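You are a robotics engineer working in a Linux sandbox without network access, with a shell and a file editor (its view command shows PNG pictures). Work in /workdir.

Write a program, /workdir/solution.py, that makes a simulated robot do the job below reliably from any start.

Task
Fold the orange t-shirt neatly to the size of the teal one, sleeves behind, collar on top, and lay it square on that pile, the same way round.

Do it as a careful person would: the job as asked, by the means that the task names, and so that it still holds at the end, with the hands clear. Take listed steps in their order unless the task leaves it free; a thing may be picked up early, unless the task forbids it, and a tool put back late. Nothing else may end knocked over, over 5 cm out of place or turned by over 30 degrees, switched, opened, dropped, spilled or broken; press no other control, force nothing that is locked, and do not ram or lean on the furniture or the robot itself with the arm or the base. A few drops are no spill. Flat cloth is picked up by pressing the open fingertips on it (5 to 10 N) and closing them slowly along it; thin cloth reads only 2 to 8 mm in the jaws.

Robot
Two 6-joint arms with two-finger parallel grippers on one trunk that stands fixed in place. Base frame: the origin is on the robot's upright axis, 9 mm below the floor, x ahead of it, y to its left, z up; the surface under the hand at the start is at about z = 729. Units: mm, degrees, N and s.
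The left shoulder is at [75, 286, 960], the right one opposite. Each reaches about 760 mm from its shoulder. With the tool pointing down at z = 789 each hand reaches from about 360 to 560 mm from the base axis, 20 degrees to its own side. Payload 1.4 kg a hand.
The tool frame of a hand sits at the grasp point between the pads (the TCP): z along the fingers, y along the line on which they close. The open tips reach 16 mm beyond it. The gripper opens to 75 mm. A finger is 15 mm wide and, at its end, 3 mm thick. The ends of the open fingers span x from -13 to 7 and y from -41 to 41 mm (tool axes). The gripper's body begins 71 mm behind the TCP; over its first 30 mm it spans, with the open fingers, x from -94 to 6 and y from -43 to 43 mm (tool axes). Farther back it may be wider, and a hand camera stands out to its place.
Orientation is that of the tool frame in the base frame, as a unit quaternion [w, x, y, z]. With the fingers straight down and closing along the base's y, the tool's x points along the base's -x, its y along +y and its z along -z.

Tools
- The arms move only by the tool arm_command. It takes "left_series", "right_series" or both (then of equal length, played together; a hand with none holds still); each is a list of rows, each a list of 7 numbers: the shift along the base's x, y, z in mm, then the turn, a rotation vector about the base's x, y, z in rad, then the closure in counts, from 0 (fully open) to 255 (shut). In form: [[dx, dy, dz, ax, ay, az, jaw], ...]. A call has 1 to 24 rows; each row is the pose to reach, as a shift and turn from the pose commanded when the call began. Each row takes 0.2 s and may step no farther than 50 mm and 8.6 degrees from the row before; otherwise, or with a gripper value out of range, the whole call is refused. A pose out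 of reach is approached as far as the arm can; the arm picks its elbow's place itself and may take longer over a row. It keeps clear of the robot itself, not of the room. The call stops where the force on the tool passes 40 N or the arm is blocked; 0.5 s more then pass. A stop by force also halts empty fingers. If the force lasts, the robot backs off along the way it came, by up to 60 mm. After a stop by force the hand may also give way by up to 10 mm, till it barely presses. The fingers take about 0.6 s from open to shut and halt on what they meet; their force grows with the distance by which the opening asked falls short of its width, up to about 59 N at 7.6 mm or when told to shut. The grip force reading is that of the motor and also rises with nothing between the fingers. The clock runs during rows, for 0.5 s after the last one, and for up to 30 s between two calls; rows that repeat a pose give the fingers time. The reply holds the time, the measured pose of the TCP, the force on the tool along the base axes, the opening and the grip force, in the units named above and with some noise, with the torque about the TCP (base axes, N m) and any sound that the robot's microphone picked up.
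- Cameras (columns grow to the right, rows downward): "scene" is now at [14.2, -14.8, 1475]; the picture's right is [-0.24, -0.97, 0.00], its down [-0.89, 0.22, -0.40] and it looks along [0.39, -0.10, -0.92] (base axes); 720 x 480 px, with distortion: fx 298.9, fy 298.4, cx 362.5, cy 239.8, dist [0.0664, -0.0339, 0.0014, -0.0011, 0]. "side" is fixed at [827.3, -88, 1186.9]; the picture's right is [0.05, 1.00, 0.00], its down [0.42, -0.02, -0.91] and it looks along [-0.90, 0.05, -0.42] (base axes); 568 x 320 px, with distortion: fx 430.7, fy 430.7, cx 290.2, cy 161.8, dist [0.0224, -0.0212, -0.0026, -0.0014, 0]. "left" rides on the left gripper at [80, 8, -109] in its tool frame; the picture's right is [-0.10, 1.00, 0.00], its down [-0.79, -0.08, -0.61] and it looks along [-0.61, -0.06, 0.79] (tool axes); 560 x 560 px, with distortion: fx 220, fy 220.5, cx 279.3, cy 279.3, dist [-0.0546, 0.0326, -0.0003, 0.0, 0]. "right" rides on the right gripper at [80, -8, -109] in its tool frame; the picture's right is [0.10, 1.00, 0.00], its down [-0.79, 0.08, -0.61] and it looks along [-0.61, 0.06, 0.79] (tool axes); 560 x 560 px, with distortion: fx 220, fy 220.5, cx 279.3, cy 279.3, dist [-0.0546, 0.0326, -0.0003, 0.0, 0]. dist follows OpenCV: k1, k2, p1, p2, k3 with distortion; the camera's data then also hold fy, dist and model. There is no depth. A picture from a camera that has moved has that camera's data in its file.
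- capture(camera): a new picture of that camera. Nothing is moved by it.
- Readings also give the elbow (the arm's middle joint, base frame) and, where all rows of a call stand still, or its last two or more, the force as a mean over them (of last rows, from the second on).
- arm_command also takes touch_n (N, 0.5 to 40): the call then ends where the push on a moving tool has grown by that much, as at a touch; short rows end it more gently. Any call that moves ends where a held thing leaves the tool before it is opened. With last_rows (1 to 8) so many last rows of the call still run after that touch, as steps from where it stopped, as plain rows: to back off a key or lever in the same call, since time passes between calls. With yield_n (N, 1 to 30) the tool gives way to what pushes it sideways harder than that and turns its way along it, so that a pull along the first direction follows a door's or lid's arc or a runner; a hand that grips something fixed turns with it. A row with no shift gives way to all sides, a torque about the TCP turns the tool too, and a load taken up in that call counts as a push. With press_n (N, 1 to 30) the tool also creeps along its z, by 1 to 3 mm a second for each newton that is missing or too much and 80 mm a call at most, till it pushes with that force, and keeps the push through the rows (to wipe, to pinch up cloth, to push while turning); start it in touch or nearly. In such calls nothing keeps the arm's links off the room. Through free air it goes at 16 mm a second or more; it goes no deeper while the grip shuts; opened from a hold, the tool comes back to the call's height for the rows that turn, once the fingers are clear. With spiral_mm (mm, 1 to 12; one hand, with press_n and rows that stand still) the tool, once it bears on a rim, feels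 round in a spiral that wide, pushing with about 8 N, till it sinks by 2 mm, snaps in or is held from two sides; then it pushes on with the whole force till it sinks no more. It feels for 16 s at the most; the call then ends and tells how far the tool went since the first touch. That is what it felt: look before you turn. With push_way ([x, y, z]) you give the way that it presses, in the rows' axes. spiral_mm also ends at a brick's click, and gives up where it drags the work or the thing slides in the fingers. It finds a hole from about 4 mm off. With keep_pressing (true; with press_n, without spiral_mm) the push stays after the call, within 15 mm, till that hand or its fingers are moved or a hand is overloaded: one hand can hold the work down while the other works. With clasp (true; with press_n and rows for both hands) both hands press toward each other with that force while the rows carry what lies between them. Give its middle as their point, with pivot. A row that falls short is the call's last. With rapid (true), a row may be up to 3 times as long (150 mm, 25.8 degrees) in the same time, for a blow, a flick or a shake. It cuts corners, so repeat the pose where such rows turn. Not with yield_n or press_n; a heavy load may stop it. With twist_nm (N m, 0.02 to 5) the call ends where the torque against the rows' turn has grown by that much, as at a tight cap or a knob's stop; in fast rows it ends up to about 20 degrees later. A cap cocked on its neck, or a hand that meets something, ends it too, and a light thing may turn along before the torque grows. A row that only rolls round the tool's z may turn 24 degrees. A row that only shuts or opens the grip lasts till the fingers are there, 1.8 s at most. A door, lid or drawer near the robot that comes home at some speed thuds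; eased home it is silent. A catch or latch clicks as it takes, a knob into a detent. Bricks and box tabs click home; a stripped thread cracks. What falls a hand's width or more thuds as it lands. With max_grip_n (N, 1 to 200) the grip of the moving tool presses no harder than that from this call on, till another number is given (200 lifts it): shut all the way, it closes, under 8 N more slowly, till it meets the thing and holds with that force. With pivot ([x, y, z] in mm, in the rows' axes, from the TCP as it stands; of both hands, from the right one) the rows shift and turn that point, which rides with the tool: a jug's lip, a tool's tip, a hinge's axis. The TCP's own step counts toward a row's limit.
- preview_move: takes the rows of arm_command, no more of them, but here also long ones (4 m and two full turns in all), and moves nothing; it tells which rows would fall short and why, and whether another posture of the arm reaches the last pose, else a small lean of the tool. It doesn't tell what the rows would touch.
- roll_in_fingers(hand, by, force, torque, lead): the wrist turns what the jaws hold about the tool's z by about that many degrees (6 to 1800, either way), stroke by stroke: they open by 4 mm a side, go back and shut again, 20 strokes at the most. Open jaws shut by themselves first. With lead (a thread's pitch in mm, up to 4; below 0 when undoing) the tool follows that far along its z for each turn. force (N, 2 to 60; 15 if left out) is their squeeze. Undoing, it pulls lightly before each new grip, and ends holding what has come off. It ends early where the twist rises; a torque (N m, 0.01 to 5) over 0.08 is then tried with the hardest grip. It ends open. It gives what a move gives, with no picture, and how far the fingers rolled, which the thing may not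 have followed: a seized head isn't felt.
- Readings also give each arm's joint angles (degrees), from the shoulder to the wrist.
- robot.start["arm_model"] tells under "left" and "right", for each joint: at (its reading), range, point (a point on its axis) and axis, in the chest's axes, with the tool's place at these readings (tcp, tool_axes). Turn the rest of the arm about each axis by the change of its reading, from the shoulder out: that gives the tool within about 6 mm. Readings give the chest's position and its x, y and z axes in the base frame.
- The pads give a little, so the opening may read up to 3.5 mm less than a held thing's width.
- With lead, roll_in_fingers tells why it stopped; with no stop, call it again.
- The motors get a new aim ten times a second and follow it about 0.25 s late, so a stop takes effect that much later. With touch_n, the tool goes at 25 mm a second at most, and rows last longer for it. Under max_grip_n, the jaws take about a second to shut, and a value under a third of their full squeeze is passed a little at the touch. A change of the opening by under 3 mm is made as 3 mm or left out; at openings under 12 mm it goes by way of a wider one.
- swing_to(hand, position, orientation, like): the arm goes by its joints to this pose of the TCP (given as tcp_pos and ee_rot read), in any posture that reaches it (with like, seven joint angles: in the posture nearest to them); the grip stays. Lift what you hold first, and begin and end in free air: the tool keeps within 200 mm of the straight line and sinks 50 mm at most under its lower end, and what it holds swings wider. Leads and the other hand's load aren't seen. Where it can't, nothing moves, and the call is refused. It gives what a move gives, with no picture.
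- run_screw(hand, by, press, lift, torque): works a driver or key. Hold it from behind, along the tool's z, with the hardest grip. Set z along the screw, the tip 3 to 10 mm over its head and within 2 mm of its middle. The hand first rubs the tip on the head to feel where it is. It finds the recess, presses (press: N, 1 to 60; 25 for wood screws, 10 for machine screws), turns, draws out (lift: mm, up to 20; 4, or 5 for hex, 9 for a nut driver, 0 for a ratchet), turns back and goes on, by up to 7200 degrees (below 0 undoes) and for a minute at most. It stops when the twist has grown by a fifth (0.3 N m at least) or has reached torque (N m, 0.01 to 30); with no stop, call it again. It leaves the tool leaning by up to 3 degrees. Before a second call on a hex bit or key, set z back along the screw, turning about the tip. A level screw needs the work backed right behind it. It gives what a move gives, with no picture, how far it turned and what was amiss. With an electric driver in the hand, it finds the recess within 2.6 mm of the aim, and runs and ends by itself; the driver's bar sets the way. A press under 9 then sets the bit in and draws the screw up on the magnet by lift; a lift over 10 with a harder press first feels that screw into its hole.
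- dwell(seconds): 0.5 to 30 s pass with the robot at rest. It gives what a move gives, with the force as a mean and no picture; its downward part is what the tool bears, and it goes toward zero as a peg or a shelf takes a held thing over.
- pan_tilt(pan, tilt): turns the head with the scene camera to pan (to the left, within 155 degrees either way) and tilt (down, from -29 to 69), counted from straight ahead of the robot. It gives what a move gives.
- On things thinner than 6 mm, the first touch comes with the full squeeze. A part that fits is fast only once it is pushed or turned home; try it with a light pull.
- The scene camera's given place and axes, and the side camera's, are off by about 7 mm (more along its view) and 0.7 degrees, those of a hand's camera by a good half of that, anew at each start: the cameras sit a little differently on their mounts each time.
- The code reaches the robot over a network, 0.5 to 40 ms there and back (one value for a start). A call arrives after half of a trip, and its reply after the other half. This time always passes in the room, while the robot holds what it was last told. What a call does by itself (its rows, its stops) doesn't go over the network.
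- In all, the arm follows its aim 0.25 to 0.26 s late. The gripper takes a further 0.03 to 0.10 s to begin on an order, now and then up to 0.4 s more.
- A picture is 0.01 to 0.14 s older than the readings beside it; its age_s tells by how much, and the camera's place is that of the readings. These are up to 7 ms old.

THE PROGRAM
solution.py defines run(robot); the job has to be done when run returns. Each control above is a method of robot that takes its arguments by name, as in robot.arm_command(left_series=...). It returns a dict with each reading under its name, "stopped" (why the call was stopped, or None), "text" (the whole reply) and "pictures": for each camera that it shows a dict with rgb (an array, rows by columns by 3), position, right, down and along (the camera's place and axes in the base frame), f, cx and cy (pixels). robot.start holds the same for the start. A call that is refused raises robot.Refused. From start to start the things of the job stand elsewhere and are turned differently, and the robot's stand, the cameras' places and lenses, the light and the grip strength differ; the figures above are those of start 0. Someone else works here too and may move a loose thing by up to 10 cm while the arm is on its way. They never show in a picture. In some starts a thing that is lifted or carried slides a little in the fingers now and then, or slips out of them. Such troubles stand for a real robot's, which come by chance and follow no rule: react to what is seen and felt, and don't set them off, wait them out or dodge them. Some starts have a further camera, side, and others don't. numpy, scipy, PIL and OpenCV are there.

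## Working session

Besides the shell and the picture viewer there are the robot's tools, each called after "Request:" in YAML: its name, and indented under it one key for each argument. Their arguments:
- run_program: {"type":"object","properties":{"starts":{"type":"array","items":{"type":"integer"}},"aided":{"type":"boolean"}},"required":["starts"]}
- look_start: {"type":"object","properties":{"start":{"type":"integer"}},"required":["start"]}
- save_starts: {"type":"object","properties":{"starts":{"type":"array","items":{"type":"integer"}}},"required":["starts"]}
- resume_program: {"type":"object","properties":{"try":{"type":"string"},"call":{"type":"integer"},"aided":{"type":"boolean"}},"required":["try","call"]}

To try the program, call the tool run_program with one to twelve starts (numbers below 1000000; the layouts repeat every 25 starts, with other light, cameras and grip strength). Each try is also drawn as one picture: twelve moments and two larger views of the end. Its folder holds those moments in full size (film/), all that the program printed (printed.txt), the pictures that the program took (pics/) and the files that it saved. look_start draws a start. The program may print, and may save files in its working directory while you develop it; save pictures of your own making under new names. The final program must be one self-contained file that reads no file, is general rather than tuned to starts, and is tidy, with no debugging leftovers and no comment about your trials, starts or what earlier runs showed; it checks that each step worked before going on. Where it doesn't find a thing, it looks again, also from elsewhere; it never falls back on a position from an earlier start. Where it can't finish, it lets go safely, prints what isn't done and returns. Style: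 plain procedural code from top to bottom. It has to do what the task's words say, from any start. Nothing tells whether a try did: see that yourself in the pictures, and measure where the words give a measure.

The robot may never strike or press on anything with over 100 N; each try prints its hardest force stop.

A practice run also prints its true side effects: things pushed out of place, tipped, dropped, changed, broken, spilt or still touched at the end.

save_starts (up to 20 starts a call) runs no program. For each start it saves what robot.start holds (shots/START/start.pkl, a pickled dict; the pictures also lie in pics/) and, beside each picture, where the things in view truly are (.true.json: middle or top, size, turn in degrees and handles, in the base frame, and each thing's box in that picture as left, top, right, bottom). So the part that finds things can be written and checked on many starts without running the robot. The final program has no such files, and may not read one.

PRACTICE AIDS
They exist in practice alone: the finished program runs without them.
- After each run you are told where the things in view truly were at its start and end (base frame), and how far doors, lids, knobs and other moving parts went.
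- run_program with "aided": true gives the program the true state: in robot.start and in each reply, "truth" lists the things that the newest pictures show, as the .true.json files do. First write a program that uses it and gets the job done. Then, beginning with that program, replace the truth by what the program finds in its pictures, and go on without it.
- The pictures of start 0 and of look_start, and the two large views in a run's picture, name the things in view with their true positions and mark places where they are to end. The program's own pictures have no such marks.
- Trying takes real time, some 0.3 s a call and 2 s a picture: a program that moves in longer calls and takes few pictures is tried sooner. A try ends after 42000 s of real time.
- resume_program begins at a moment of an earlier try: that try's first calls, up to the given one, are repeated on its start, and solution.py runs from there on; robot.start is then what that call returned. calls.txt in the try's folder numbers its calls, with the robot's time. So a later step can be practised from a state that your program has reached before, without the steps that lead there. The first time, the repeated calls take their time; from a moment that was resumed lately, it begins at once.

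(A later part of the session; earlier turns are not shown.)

View /workdir/tmp/m.png

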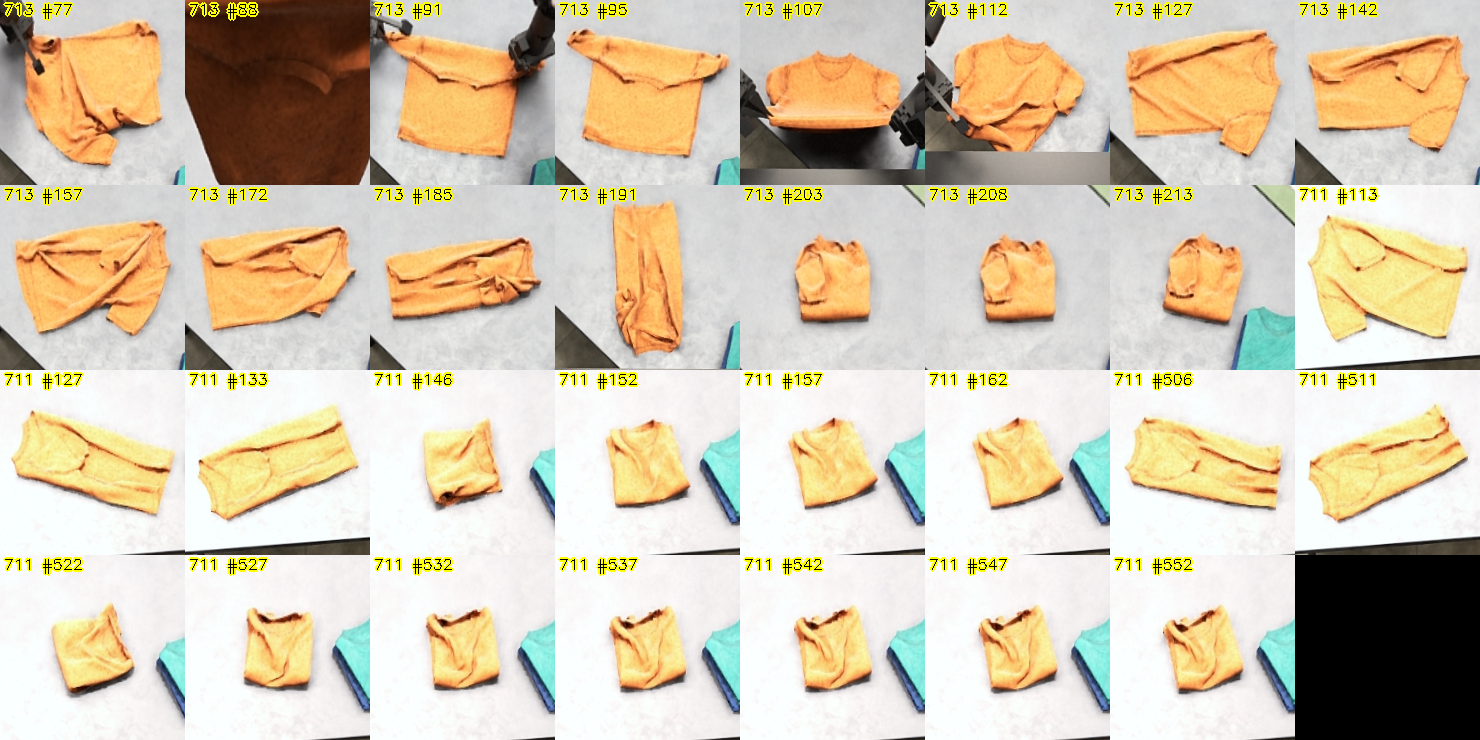

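```bash
cd /workdir/dev; wc -l a_motion.py b_vision.py c_hands.py d_steps.py e_fold.py f_run.py; cat a_motion.py
```

```text
  239 a_motion.py
  279 b_vision.py
  271 c_hands.py
  277 d_steps.py
  313 e_fold.py
  393 f_run.py
 1772 total
"""Folds the orange t-shirt and lays it on the pile of folded shirts.

Lengths are in mm, angles in degrees, places in the robot's base frame.
"""
import itertools
import re

import cv2
import numpy as np
from scipy import ndimage
from scipy.optimize import least_squares
from scipy.spatial.transform import Rotation

# ---------------------------------------------------------------- the robot

HANDS = ("left", "right")
SIDE = {"left": 1.0, "right": -1.0}
OTHER = {"left": "right", "right": "left"}
UP = np.array([0.0, 0.0, 1.0])
BASE = {"left": np.array([60.0, 300.0, 960.0]), "right": np.array([60.0, -300.0, 960.0])}
SHOULDER_OUT, UPPER_ARM, FOREARM, FOREARM_BEND = 20.0, 264.0, 252.3, 13.76
WRIST, TOOL, TOOL_OFFSET = 74.0, 166.3, 44.0
JOINT_LOW = np.array([-140.0, -85.0, 28.0, -86.0, -84.0, -115.0])
JOINT_HIGH = np.array([140.0, 115.0, 165.0, 86.0, 84.0, 115.0])
TIP = np.array([-3.0, 0.0, 13.0])  # middle of the fingertips, in tool axes
# The hand's bulk as balls (x, y, z in tool axes, radius): fingers, body, wrist, camera.
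HAND_BALLS = np.array([[0, 0, -10, 14], [-15, 0, -45, 30], [-44, 0, -85, 52], [-44, 0, -125, 36],
                       [-44, 0, -170, 48], [80, 0, -109, 24], [30, 0, -100, 12]], float)
ARM_BALLS = np.array([[-140], [-70], [0], [70], [130], [190], [252]], float)  # their distances from the elbow
# Round each ball of hand and arm, the room that the other arm's balls must keep out of.
GUARD_RADII = np.array([28, 44, 62, 52, 84, 24, 12, 62, 80, 76, 72, 64, 58, 64], float)
SHELF_MIDDLE = np.array([0.0, 0.0, 828.0])  # the shelf that carries the arms
SHELF_HALF = np.array([161.0, 431.0, 32.0])
SHELF_GUARD = np.array([40, 54, 76, 62, 76, 48, 30], float)  # how far each ball of the hand must stay from it


# ---------------------------------------------------------------- geometry

def unit(v):
    return v / (np.linalg.norm(v, axis=-1, keepdims=True) + 1e-12)


def wrap(angle):
    return (angle + 180.0) % 360.0 - 180.0


def heading(v):
    return np.degrees(np.arctan2(v[..., 1], v[..., 0]))


def way(angle):
    return np.stack([np.cos(np.radians(angle)), np.sin(np.radians(angle))], -1)


def at(xy, z):
    return np.array([xy[0], xy[1], z], float)


def over(value, limit=0.0):
    return np.maximum(0.0, value - limit)


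def placed(points, pose):
    """Points (to the left, ahead) of a frame (x, y, heading), as places on the table."""
    points, pose = np.asarray(points, float), np.asarray(pose, float)
    return (pose[..., :2] + points[..., :1] * way(pose[..., 2] + 90)
            + points[..., 1:2] * way(pose[..., 2]))


def local(places, pose):
    """The reverse of placed."""
    return (places - pose[:2]) @ np.stack([way(pose[2] + 90), way(pose[2])], -1)


def angle_between(rots, others):
    """The turn from each orientation of one stack to each of another."""
    trace = rots.reshape(-1, 9) @ others.reshape(-1, 9).T
    return np.degrees(np.arccos(np.clip((trace - 1) / 2, -1, 1)))


def turned(axis, angle):
    return Rotation.from_rotvec(np.multiply.outer(angle, axis), degrees=True).as_matrix()


def tool_rot(yaw, lean=0.0, bank=0.0):
    """Fingers down, the back of the hand facing yaw; the tips lean that way, and bank to its left."""
    yaw, lean, bank = np.broadcast_arrays(yaw, lean, bank)
    angles = np.stack([yaw, 180.0 - lean, -bank], -1).reshape(-1, 3)
    return Rotation.from_euler("ZYX", angles, degrees=True).as_matrix().reshape(yaw.shape + (3, 3))


def joints_for(hand, pos, rot):
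    """Joint angles for a stack of tool poses; beyond reach the elbow angle leaves its range."""
    x, z = rot[..., 0], rot[..., 2]
    wrist = pos - TOOL * z - TOOL_OFFSET * x - BASE[hand]
    yaw = np.arctan2(wrist[..., 1], wrist[..., 0])
    out = np.stack([np.cos(yaw), np.sin(yaw), 0 * yaw], -1)
    pitch = np.arctan2((z * out).sum(-1), z[..., 2]) % (2 * np.pi)
    bank = np.arcsin(np.clip((z * np.cross(UP, out)).sum(-1), -1, 1))
    r = np.hypot(wrist[..., 0], wrist[..., 1]) - SHOULDER_OUT - WRIST * np.sin(pitch)
    h = wrist[..., 2] - WRIST * np.cos(pitch)
    c = (r * r + h * h - UPPER_ARM ** 2 - FOREARM ** 2) / (2 * UPPER_ARM * FOREARM)
    bend = np.arccos(np.clip(c, -1, 1)) - over(c, 1)
    shoulder = np.arctan2(r, h) - np.arctan2(FOREARM * np.sin(bend), UPPER_ARM + FOREARM * np.cos(bend))
    elbow = bend + np.radians(FOREARM_BEND)
    x0 = np.cos(pitch)[..., None] * out - np.sin(pitch)[..., None] * UP
    roll = np.arctan2((np.cross(x0, x) * z).sum(-1), (x0 * x).sum(-1))
    return np.degrees(np.stack([yaw, shoulder, elbow, pitch - shoulder - elbow, bank, roll], -1))


def pose_for(hand, joints):
    """The tool pose at these joint angles."""
    yaw, shoulder, elbow, flex, bank, roll = np.radians(joints)
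    out = np.array([np.cos(yaw), np.sin(yaw), 0])
    pitch = shoulder + elbow + flex
    slopes = np.array([shoulder, shoulder + elbow - np.radians(FOREARM_BEND), pitch, pitch + np.pi / 2])
    upper, fore, link, x0 = np.outer(np.sin(slopes), out) + np.outer(np.cos(slopes), UP)
    wrist = BASE[hand] + SHOULDER_OUT * out + UPPER_ARM * upper + FOREARM * fore + WRIST * link
    z = np.cos(bank) * link + np.sin(bank) * np.cross(UP, out)
    x = np.cos(roll) * x0 + np.sin(roll) * np.cross(z, x0)
    return wrist + TOOL * z + TOOL_OFFSET * x, np.stack([x, np.cross(z, x), z], -1)


def joint_room(hand, pos, rot):
    """How far the tightest joint is from its end."""
    joints = joints_for(hand, pos, rot)
    return np.minimum(joints - JOINT_LOW, JOINT_HIGH - joints).min(-1)


def ball_places(pos, rot):
    return pos[..., None, :] + np.einsum("...ij,kj->...ki", rot, HAND_BALLS[:, :3])


def arm_balls(hand, pos, rot):
    """The places of the balls that stand for the hand and the arm."""
    yaw, shoulder, elbow = np.moveaxis(np.radians(joints_for(hand, pos, rot)[..., :3, None, None]), -3, 0)
    out = np.cos(yaw) * [1, 0, 0] + np.sin(yaw) * [0, 1, 0]
    upper, fore = (np.sin(slope) * out + np.cos(slope) * UP
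                   for slope in (shoulder, shoulder + elbow - np.radians(FOREARM_BEND)))
    arm = BASE[hand] + SHOULDER_OUT * out + (UPPER_ARM - over(-ARM_BALLS)) * upper + over(ARM_BALLS) * fore
    return np.concatenate([ball_places(pos, rot), arm], -2)


def room_between(balls, others):
    """The clearance between two arms, or between those of two stacks."""
    squares = ((balls ** 2).sum(-1)[..., None] + (others ** 2).sum(-1)[..., None, :]
               - 2 * balls @ np.swapaxes(others, -1, -2))
    return (np.sqrt(over(squares)) - GUARD_RADII[:, None] - GUARD_RADII).min((-2, -1))


# ---------------------------------------------------------------- moving the arms
# A stance is (place of the TCP, orientation, opening). job["aim"] holds each hand's commanded one.

def measured(job, hand):
    w, x, y, z = job["reply"][hand + "_ee_rot"]
    return np.array(job["reply"][hand + "_tcp_pos"], float), Rotation.from_quat([x, y, z, w]).as_matrix()


def tip_of(stance):
    return stance[0] + stance[1] @ TIP


def stance_at(tip, rot, gap):
    return tip - rot @ TIP, rot, gap


def rows_needed(start, goal, step, turn):
    share = max(np.linalg.norm(goal[0] - start[0]) / step, angle_between(start[1], goal[1]).item() / turn)
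    return max(1, int(np.ceil(share)))


def line(start, goal, rows):
    """Evenly spaced stances that lead from one stance to another."""
    turn = Rotation.from_matrix(goal[1] @ start[1].T).as_rotvec()
    return [(start[0] + (goal[0] - start[0]) * s, Rotation.from_rotvec(turn * s).as_matrix() @ start[1], goal[2])
            for s in np.arange(1, rows + 1) / rows]


def play(job, paths):
    """Takes the hands through equally long lists of stances. False if the robot stopped on the way."""
    rows = {hand: [job["aim"][hand]] for hand in paths}
    for goals in zip(*paths.values()):
        count = max(rows_needed(rows[hand][-1], goal, 125, 22) for hand, goal in zip(paths, goals))
        for hand, goal in zip(paths, goals):
            rows[hand] += line(rows[hand][-1], goal, count)
    series = {}
    for hand, (first, *rest) in rows.items():
        series[hand + "_series"] = [
            np.r_[pos - first[0], Rotation.from_matrix(rot @ first[1].T).as_rotvec(),
                  np.clip(255 * (1 - gap / 75), 0, 255)].tolist() for pos, rot, gap in rest[:24]]
    reply = job["reply"] = job["robot"].arm_command(**series, rapid=True)
    # A call ends at a row that falls short. If that is by little, the path goes on from there.
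    shortfalls = re.findall(r"(left|right) hand out of reach.*?row (\d+).*?short by ([\d.]+) mm", reply["text"])
    played = 1 + min([24] + [int(row) for _, row, _ in shortfalls])
    job["aim"].update({hand: path[:played][-1] for hand, path in rows.items()})
    for hand, _, short in shortfalls:
        pos, rot, gap = job["aim"][hand]
        job["aim"][hand] = pos + float(short) * unit(measured(job, hand)[0] - pos), rot, gap
        job["adrift"].add(hand)
    if reply["stopped"] or any(float(short) > 70 for _, _, short in shortfalls):
        job["aim"].update({hand: (*measured(job, hand), job["aim"][hand][2]) for hand in rows})
        job["adrift"].update(rows)
        return False
    rest = {hand: path[played:] for hand, path in rows.items() if len(path) > played}
    return not rest or play(job, rest)


def set_gap(job, hands, gap):
    return play(job, {hand: [(*job["aim"][hand][:2], gap)] for hand in hands})


def travel(job, goals):
    """Moves through free air, by the joints, to a stance for each hand."""
    starts = {hand: joints_for(hand, *job["aim"][hand][:2]) for hand in HANDS}
    changes = {hand: joints_for(hand, *goals.get(hand, job["aim"][hand])[:2]) - starts[hand] for hand in HANDS}
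    count = 1 + int(max(np.linalg.norm(change / [12, 12, 12, 18, 18, 20]) for change in changes.values()))
    shares = np.arange(1, count + 1)[:, None] / count
    # An arm may swing round, and roll its wrist, early or late on the way.
    timings = [shares + shares * (1 - shares) * [swing, 0, 0, 0, 0, roll]
               for swing, roll in itertools.product((0, 1, -1), repeat=2)]
    paths = {hand: [[pose_for(hand, starts[hand] + share * changes[hand]) for share in timing] for timing in timings]
             for hand in HANDS}
    left, right = (np.array([arm_balls(hand, *map(np.array, zip(*path))) for path in paths[hand]]) for hand in HANDS)
    cost = (over(30, room_between(left[:, None], right)) ** 2).sum(-1)
    picks = dict(zip(HANDS, np.unravel_index(cost.argmin(), cost.shape)))
    return play(job, {hand: [(*pose, goals[hand][2]) for pose in paths[hand][picks[hand]]] for hand in goals})


def park(job):
    """Takes the open hands out of the scene camera's view of the table."""
    goals = {hand: (*pose_for(hand, [SIDE[hand] * 62, 0, 100, 70, 0, 0]), job["aim"][hand][2])
             for hand in HANDS if job["aim"][hand][2] > 0}
    if not travel(job, goals):
        travel(job, goals)
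    for hand in sorted(job["adrift"] & set(goals)):
        x, y, z, w = Rotation.from_matrix(goals[hand][1]).as_quat().tolist()
        job["reply"] = job["robot"].swing_to(hand=hand, position=goals[hand][0].tolist(), orientation=[w, x, y, z])
        job["aim"][hand] = goals[hand]
        job["adrift"].remove(hand)
```

```bash
cd /workdir/dev; cat b_vision.py
```

```text
# ---------------------------------------------------------------- seeing
# Pictures are redrawn as plan views: GRID holds the place on the table of each of their cells.

CELL = 2.0
CORNER = np.array([-200.0, -1000.0])
GRID = CORNER + CELL * np.stack(np.meshgrid(np.arange(750), np.arange(1000)), -1)


def project(picture, points):
    """The pixels at which a camera sees these points."""
    d = np.asarray(points, float) - picture["position"]
    depth = np.maximum(d @ picture["along"], 1e-3)
    x, y = d @ picture["right"] / depth, d @ picture["down"] / depth
    k1, k2, p1, p2, k3 = picture.get("dist", np.zeros(5))
    r2 = x * x + y * y
    radial = 1 + k1 * r2 + k2 * r2 ** 2 + k3 * r2 ** 3
    u = x * radial + 2 * p1 * x * y + p2 * (r2 + 2 * x * x)
    v = y * radial + p1 * (r2 + 2 * y * y) + 2 * p2 * x * y
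    pixels = np.stack([picture["f"] * u + picture["cx"], picture.get("fy", picture["f"]) * v + picture["cy"]], -1)
    pixels[r2 > 2.6] = -1000
    return pixels


def resample(picture, places, height):
    """The colours that the picture shows at a grid of places on a level plane."""
    pixels = project(picture, np.dstack([places, np.full(places.shape[:2], height)])).astype(np.float32)
    return cv2.remap(picture["rgb"], pixels[..., 0], pixels[..., 1], cv2.INTER_LINEAR).astype(np.float32)


def corrected(picture, fix):
    """The picture with its camera shifted and turned by fix, given in the camera's own axes."""
    axes = np.stack([picture["right"], picture["down"], picture["along"]], -1)
    right, down, along = (axes @ Rotation.from_rotvec(fix[3:6], degrees=True).as_matrix()).T
    return dict(picture, position=picture["position"] + axes @ fix[:3], right=right, down=down, along=along)


def balanced(picture):
    """The picture without its colour cast, judged by the grey table ahead of the robot."""
    colours = resample(picture, every(np.arange(300, 800, 10), np.arange(-400, 400, 10))[None], 720)[0]
    grey = np.median(colours[np.ptp(colours, axis=1) < 0.3 * (colours.max(1) - 50)], 0)
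    return dict(picture, rgb=(picture["rgb"] * (grey.mean() / grey)).astype(np.float32))


def look(job):
    return balanced(corrected(job["robot"].capture(camera="scene")["pictures"]["scene"], job["camera_fix"]))


def find_fingertip(picture, pos, rot, side):
    """Where one open fingertip should be, the pixel at which it shows, and how clearly it does."""
    tip = pos + rot @ [5, side * 39, 15]
    end, root = project(picture, [tip, pos + rot @ [-12, side * 43, -25]])
    along = unit(end - root)
    back = -np.arange(1.0, 7.0)
    flank = 2 - back / 4
    probes = (np.outer(np.r_[back, back, back, 1.5, 2.5], along)
              + np.outer(np.r_[0 * back, flank, -flank, 0, 0], [-along[1], along[0]]))
    shifts = np.arange(-18, 18.1, 0.5)
    tries = end + np.stack(np.meshgrid(shifts, shifts), -1).reshape(-1, 2)
    light = np.log(picture["rgb"].max(-1).astype(np.float32) + 25)
    seen = ndimage.map_coordinates(light, (tries[:, None] + probes).T[::-1], order=1, mode="nearest")
    finger, one_side, other_side, beyond = np.split(seen, [6, 12, 18])
    score = (np.minimum(one_side, other_side) - finger).mean(0) + beyond.min(0) - finger[:2].mean(0)
    return tip, tries[score.argmax()], score.max()


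def is_orange(rgb):
    red, green, blue = np.moveaxis(rgb, -1, 0)
    return (red - blue > np.minimum(0.2 * (red + blue + 20), 58)) & (red > np.minimum(1.03 * green, 220))


def is_teal(rgb):
    red, green, blue = np.moveaxis(rgb, -1, 0)
    return (green - red > 0.12 * (green + red + 20)) & (abs(green - blue) < 0.55 * (green - red)) & (green > 90)


def behind_shelf(picture, places, height):
    """Which places the shelf hides from the scene camera, with a margin."""
    eye = picture["position"]
    share = (eye[2] - SHELF_MIDDLE[2] - SHELF_HALF[2]) / (eye[2] - height)
    return (abs(eye[:2] + share * (places - eye[:2]) - SHELF_MIDDLE[:2]) < SHELF_HALF[:2] + 14).all(-1)


def largest_outline(mask, least_area):
    """The outline of the largest patch in a plan view, or None if that is too small."""
    contours = cv2.findContours(mask.astype(np.uint8), cv2.RETR_EXTERNAL, cv2.CHAIN_APPROX_NONE)[0]
    contours = [contour for contour in contours if cv2.contourArea(contour) * CELL ** 2 > least_area]
    return CORNER + CELL * max(contours, key=cv2.contourArea)[:, 0] if contours else None


def values_at(plan_view, places):
    return ndimage.map_coordinates(plan_view, ((places - CORNER) / CELL).T[::-1], order=1)


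def distance_to(points, polygon):
    """How far each point is from the polygon's edge."""
    edges = np.roll(polygon, -1, 0) - polygon
    offsets = points[:, None] - polygon
    share = np.clip((offsets * edges).sum(-1) / ((edges ** 2).sum(-1) + 1e-9), 0, 1)
    return np.linalg.norm(offsets - share[..., None] * edges, axis=-1).min(1)


def outside_box(places, pose, size):
    """How far places lie outside a rectangle about a pose; negative inside it."""
    beyond = abs(local(places, pose)) - np.asarray(size) / 2
    return np.linalg.norm(over(beyond), axis=-1) - over(-beyond.max(-1))


def mirrored(half):
    half = np.array(half, float)
    return np.vstack([half, half[::-1] * [-1, 1]])


TABLE_SIZE = (1275.0, 700.0)
PILE_HEIGHT = 42.0
PILE_SIZE = np.array([187.0, 227.0])
FOLDED_SHAPE = mirrored([(45, -111), (81, -106), (87, -40), (88, 76), (82, 86), (61, 93), (49, 103),
                         (39, 96), (15, 92)])


def find_pile(job, picture):
    """The pose of the uncovered pile (its middle and the heading of its collar), or None."""
    height = job["table_z"] + PILE_HEIGHT - 8
    view = resample(picture, GRID, height)
    outline = largest_outline(is_teal(view), 5000)
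    if outline is None:
        return None
    covered = cv2.dilate(cv2.erode(is_orange(view).astype(np.uint8), np.ones((5, 5))), np.ones((15, 15)))
    edge = outline[~behind_shelf(picture, outline, height) & (values_at(covered, outline) == 0)][::2]
    if len(edge) < 40:
        return None
    known = job["pile"]

    def misses(pose):
        change = [] if known is None else (pose - known) / [40, 40, 6]
        return np.r_[distance_to(local(edge, pose), FOLDED_SHAPE), change]

    guesses = [np.r_[edge.mean(0) - shift * way(angle), angle if known is None else known[2]]
               for angle in range(0, 360, 30) for shift in (0, 60)]
    best = min((least_squares(misses, guess, loss="cauchy", f_scale=3, max_nfev=30) for guess in guesses),
               key=lambda fit: fit.cost)
    return np.r_[best.x[:2], wrap(best.x[2])] if np.percentile(best.fun, 75) < 8 else None


def stray_teal(job, picture):
    """How far teal shows outside the place where the covered pile is taken to be."""
    teal = ndimage.binary_opening(is_teal(resample(picture, GRID, job["table_z"] + PILE_HEIGHT - 8)), iterations=2)
    beyond = outside_box(GRID[teal], job["pile"], PILE_SIZE)
    return beyond[beyond < 120].max(initial=0)


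def find_table(job, picture):
    """The pose of the table-sized rectangle that best covers the plain surface round the pile."""
    steps = 8.0 * np.arange(-170, 171)
    offsets = np.stack(np.meshgrid(steps, steps), -1)
    places = job["pile"][:2] + offsets
    view = resample(dict(picture, rgb=cv2.GaussianBlur(picture["rgb"], (0, 0), 1.5)), places, job["table_z"])
    seen = view.any(-1) & ~behind_shelf(picture, places, job["table_z"])
    light = np.log(view + 20)
    tint = light - light.mean(-1, keepdims=True)
    near_pile = seen & ~is_orange(view) & (abs(outside_box(places, job["pile"], PILE_SIZE) - 90) < 40)
    off_tint = np.linalg.norm(tint - np.median(tint[near_pile], 0), axis=-1)
    grain = ndimage.uniform_filter(np.hypot(*np.gradient(light.mean(-1))), 3)
    plain = np.exp(-(off_tint / 0.05) ** 2 - (grain / 0.03) ** 2)
    plain = np.where(seen, plain, 0.4).astype(np.float32)
    best_score, best_pose = -1.0, None
    for angle in np.arange(-90, 90, 1.0):
        cells = ((placed(offsets, [0, 0, angle]) - steps[0]) / 8).astype(np.float32)
        score = cv2.blur(cv2.remap(plain, cells[..., 0], cells[..., 1], cv2.INTER_LINEAR),
                         [round(size / 8) for size in TABLE_SIZE], borderType=cv2.BORDER_CONSTANT)
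        if score.max() > best_score:
            middle = placed(offsets.reshape(-1, 2)[score.argmax()], np.r_[job["pile"][:2], angle])
            best_score, best_pose = score.max(), np.r_[middle, angle]
    return best_pose


def find_shirt(job, picture, height=6.0):
    """The outline of the orange shirt, taken to lie this high over the table, or None."""
    view, overhang = resample(picture, GRID, job["table_z"] + height), outside_box(GRID, job["table"], TABLE_SIZE)
    unlike_floor = view[..., 0] - view[..., 2] > 78
    mask = is_orange(view) & (overhang < np.where(unlike_floor, 15, -20))
    return largest_outline(ndimage.binary_opening(mask, np.ones((2, 2))), 3000)


# The flat shirt: u to the left of its middle line, v up from the hem.
SHIRT_LENGTH, SHIRT_WIDTH = 428.0, 302.0
NECK_MARKS = mirrored([(6, -12), (18, -11), (29, -9), (39, -4), (47, 0), (54, -7), (62, -15), (76, -19), (92, -23),
                       (108, -27)])


def find_neck(outline, expected, marks=NECK_MARKS):
    """The pose between the two points of the collar, near the expected one; their distance; and the misfit."""
    polygon = cv2.approxPolyDP(outline.astype(np.float32), 1.2, True)[:, 0]

    def misses(guess):
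        widening, left_slope, right_slope = guess[3:]
        u, v = marks.T
        points = np.c_[u + widening * np.clip(u / 47, -1, 1),
                       v + (left_slope * over(u, 60) + right_slope * over(-u, 60)) / 50]
        return np.r_[distance_to(placed(points, guess), polygon), guess[3:] / 3, (guess[2] - expected[2]) / 4,
                     np.full(4, local(guess[:2], expected)[0] / 16)]

    guesses = [np.r_[placed([u, edge_along(outline, expected, u, True) + 10], expected), expected[2], 0, 0, 0]
               for u in range(-45, 46, 15)]
    best = min((least_squares(misses, guess, loss="soft_l1", f_scale=3, max_nfev=30) for guess in guesses),
               key=lambda fit: fit.cost)
    return best.x[:3], 94 + 2 * best.x[3], best.cost


def seam_marks(picture, neck, height):
    """How clearly the deep seam of the front collar shows, in steps of 2 mm down from this pose and across it."""
    across, down = np.meshgrid(np.arange(-100.0, 101, 2), np.arange(0.0, 141, 2))
    light = np.log(resample(picture, placed(np.dstack([across, -down]), neck), height).sum(-1) + 10)
    dark = cv2.GaussianBlur(light, (0, 0), 2.5) - cv2.GaussianBlur(light, (0, 0), 1)
    dark = np.tanh(dark / (3 * np.median(abs(dark[15:, 20:-20])) + 1e-4))
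    marks = []
    for width, depth in itertools.product((19, 21, 23, 25), (18, 24, 30)):
        seam = np.zeros((19, 51), np.float32)
        cv2.ellipse(seam, (25, 18 - depth), (width, depth), 0, 0, 180, 1.0)
        marks.append(cv2.matchTemplate(dark, seam / seam.sum(), cv2.TM_CCORR))
    return np.max(marks, 0)


def collar_mark(picture, neck, height):
    """How clearly that seam shows straight below the pose between the collar's points."""
    return seam_marks(picture, neck, height)[10:26, 19:32].max()


def collar_offset(picture, top, height):
    """How far that seam lies to the side of the pose in the middle of a folded shirt's top edge."""
    offsets = abs(np.arange(-50, 51, 2))
    return offsets[np.argmax(seam_marks(picture, top, height)[4:22].max(0) - 0.003 * offsets)]


def find_corners(outline):
    """The outline's outward corners and, for each, the direction that leads into the cloth."""
    ahead, behind = (unit(np.roll(outline, shift, 0) - outline) for shift in (14, -14))
    sharpness = ndimage.gaussian_filter1d((ahead * behind).sum(-1), 1.5, mode="wrap")
    inward = unit(ahead + behind)
    peaks = (sharpness > -0.72) & (sharpness == ndimage.maximum_filter1d(sharpness, 17, mode="wrap"))
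    return [(outline[k], inward[k]) for k in np.flatnonzero(peaks)
            if depth_in(outline, outline[k] + 8 * inward[k]) > 0]


def depth_in(outline, place):
    return cv2.pointPolygonTest(outline.astype(np.float32), place.tolist(), True)


def farthest(outline, headings):
    """The outline's farthest point in each of these directions."""
    return outline[np.argmax(outline @ way(headings).T, 0)]


def lower_corners(outline, down):
    """Both ends of the edge that lies farthest this way, or, if that is no whole edge, the farthest point alone."""
    ends = farthest(outline, [down - 35, down + 35])
    if np.linalg.norm(ends[0] - ends[1]) < 235 or min(bulge(outline, ends)) < -20:
        return farthest(outline, [down])
    return farthest(outline, heading(ends[0] - ends[1]) + np.array([45, 135]))


def bulge(outline, ends):
    """How far the outline stands out beyond the straight line between two of its points."""
    return [depth_in(outline, place) for place in np.linspace(*ends, 9)]


def edge_along(outline, pose, u, far):
    """Where the line at u of this frame meets the outline at its near or far end (as v)."""
    points = local(outline, pose)
    crossing = points[abs(points[:, 0] - u) < abs(points[:, 0] - u).min() + 3, 1]
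    return crossing.max() if far else crossing.min()


def sides_at(outline, pose, levels):
    """The right and left edge (as u) of the outline at each level v of this frame."""
    u, v = local(outline, pose).T
    bands = [u[abs(v - level) < abs(v - level).min() + 4] for level in levels]
    return np.array([(band.min(), band.max()) for band in bands])
```

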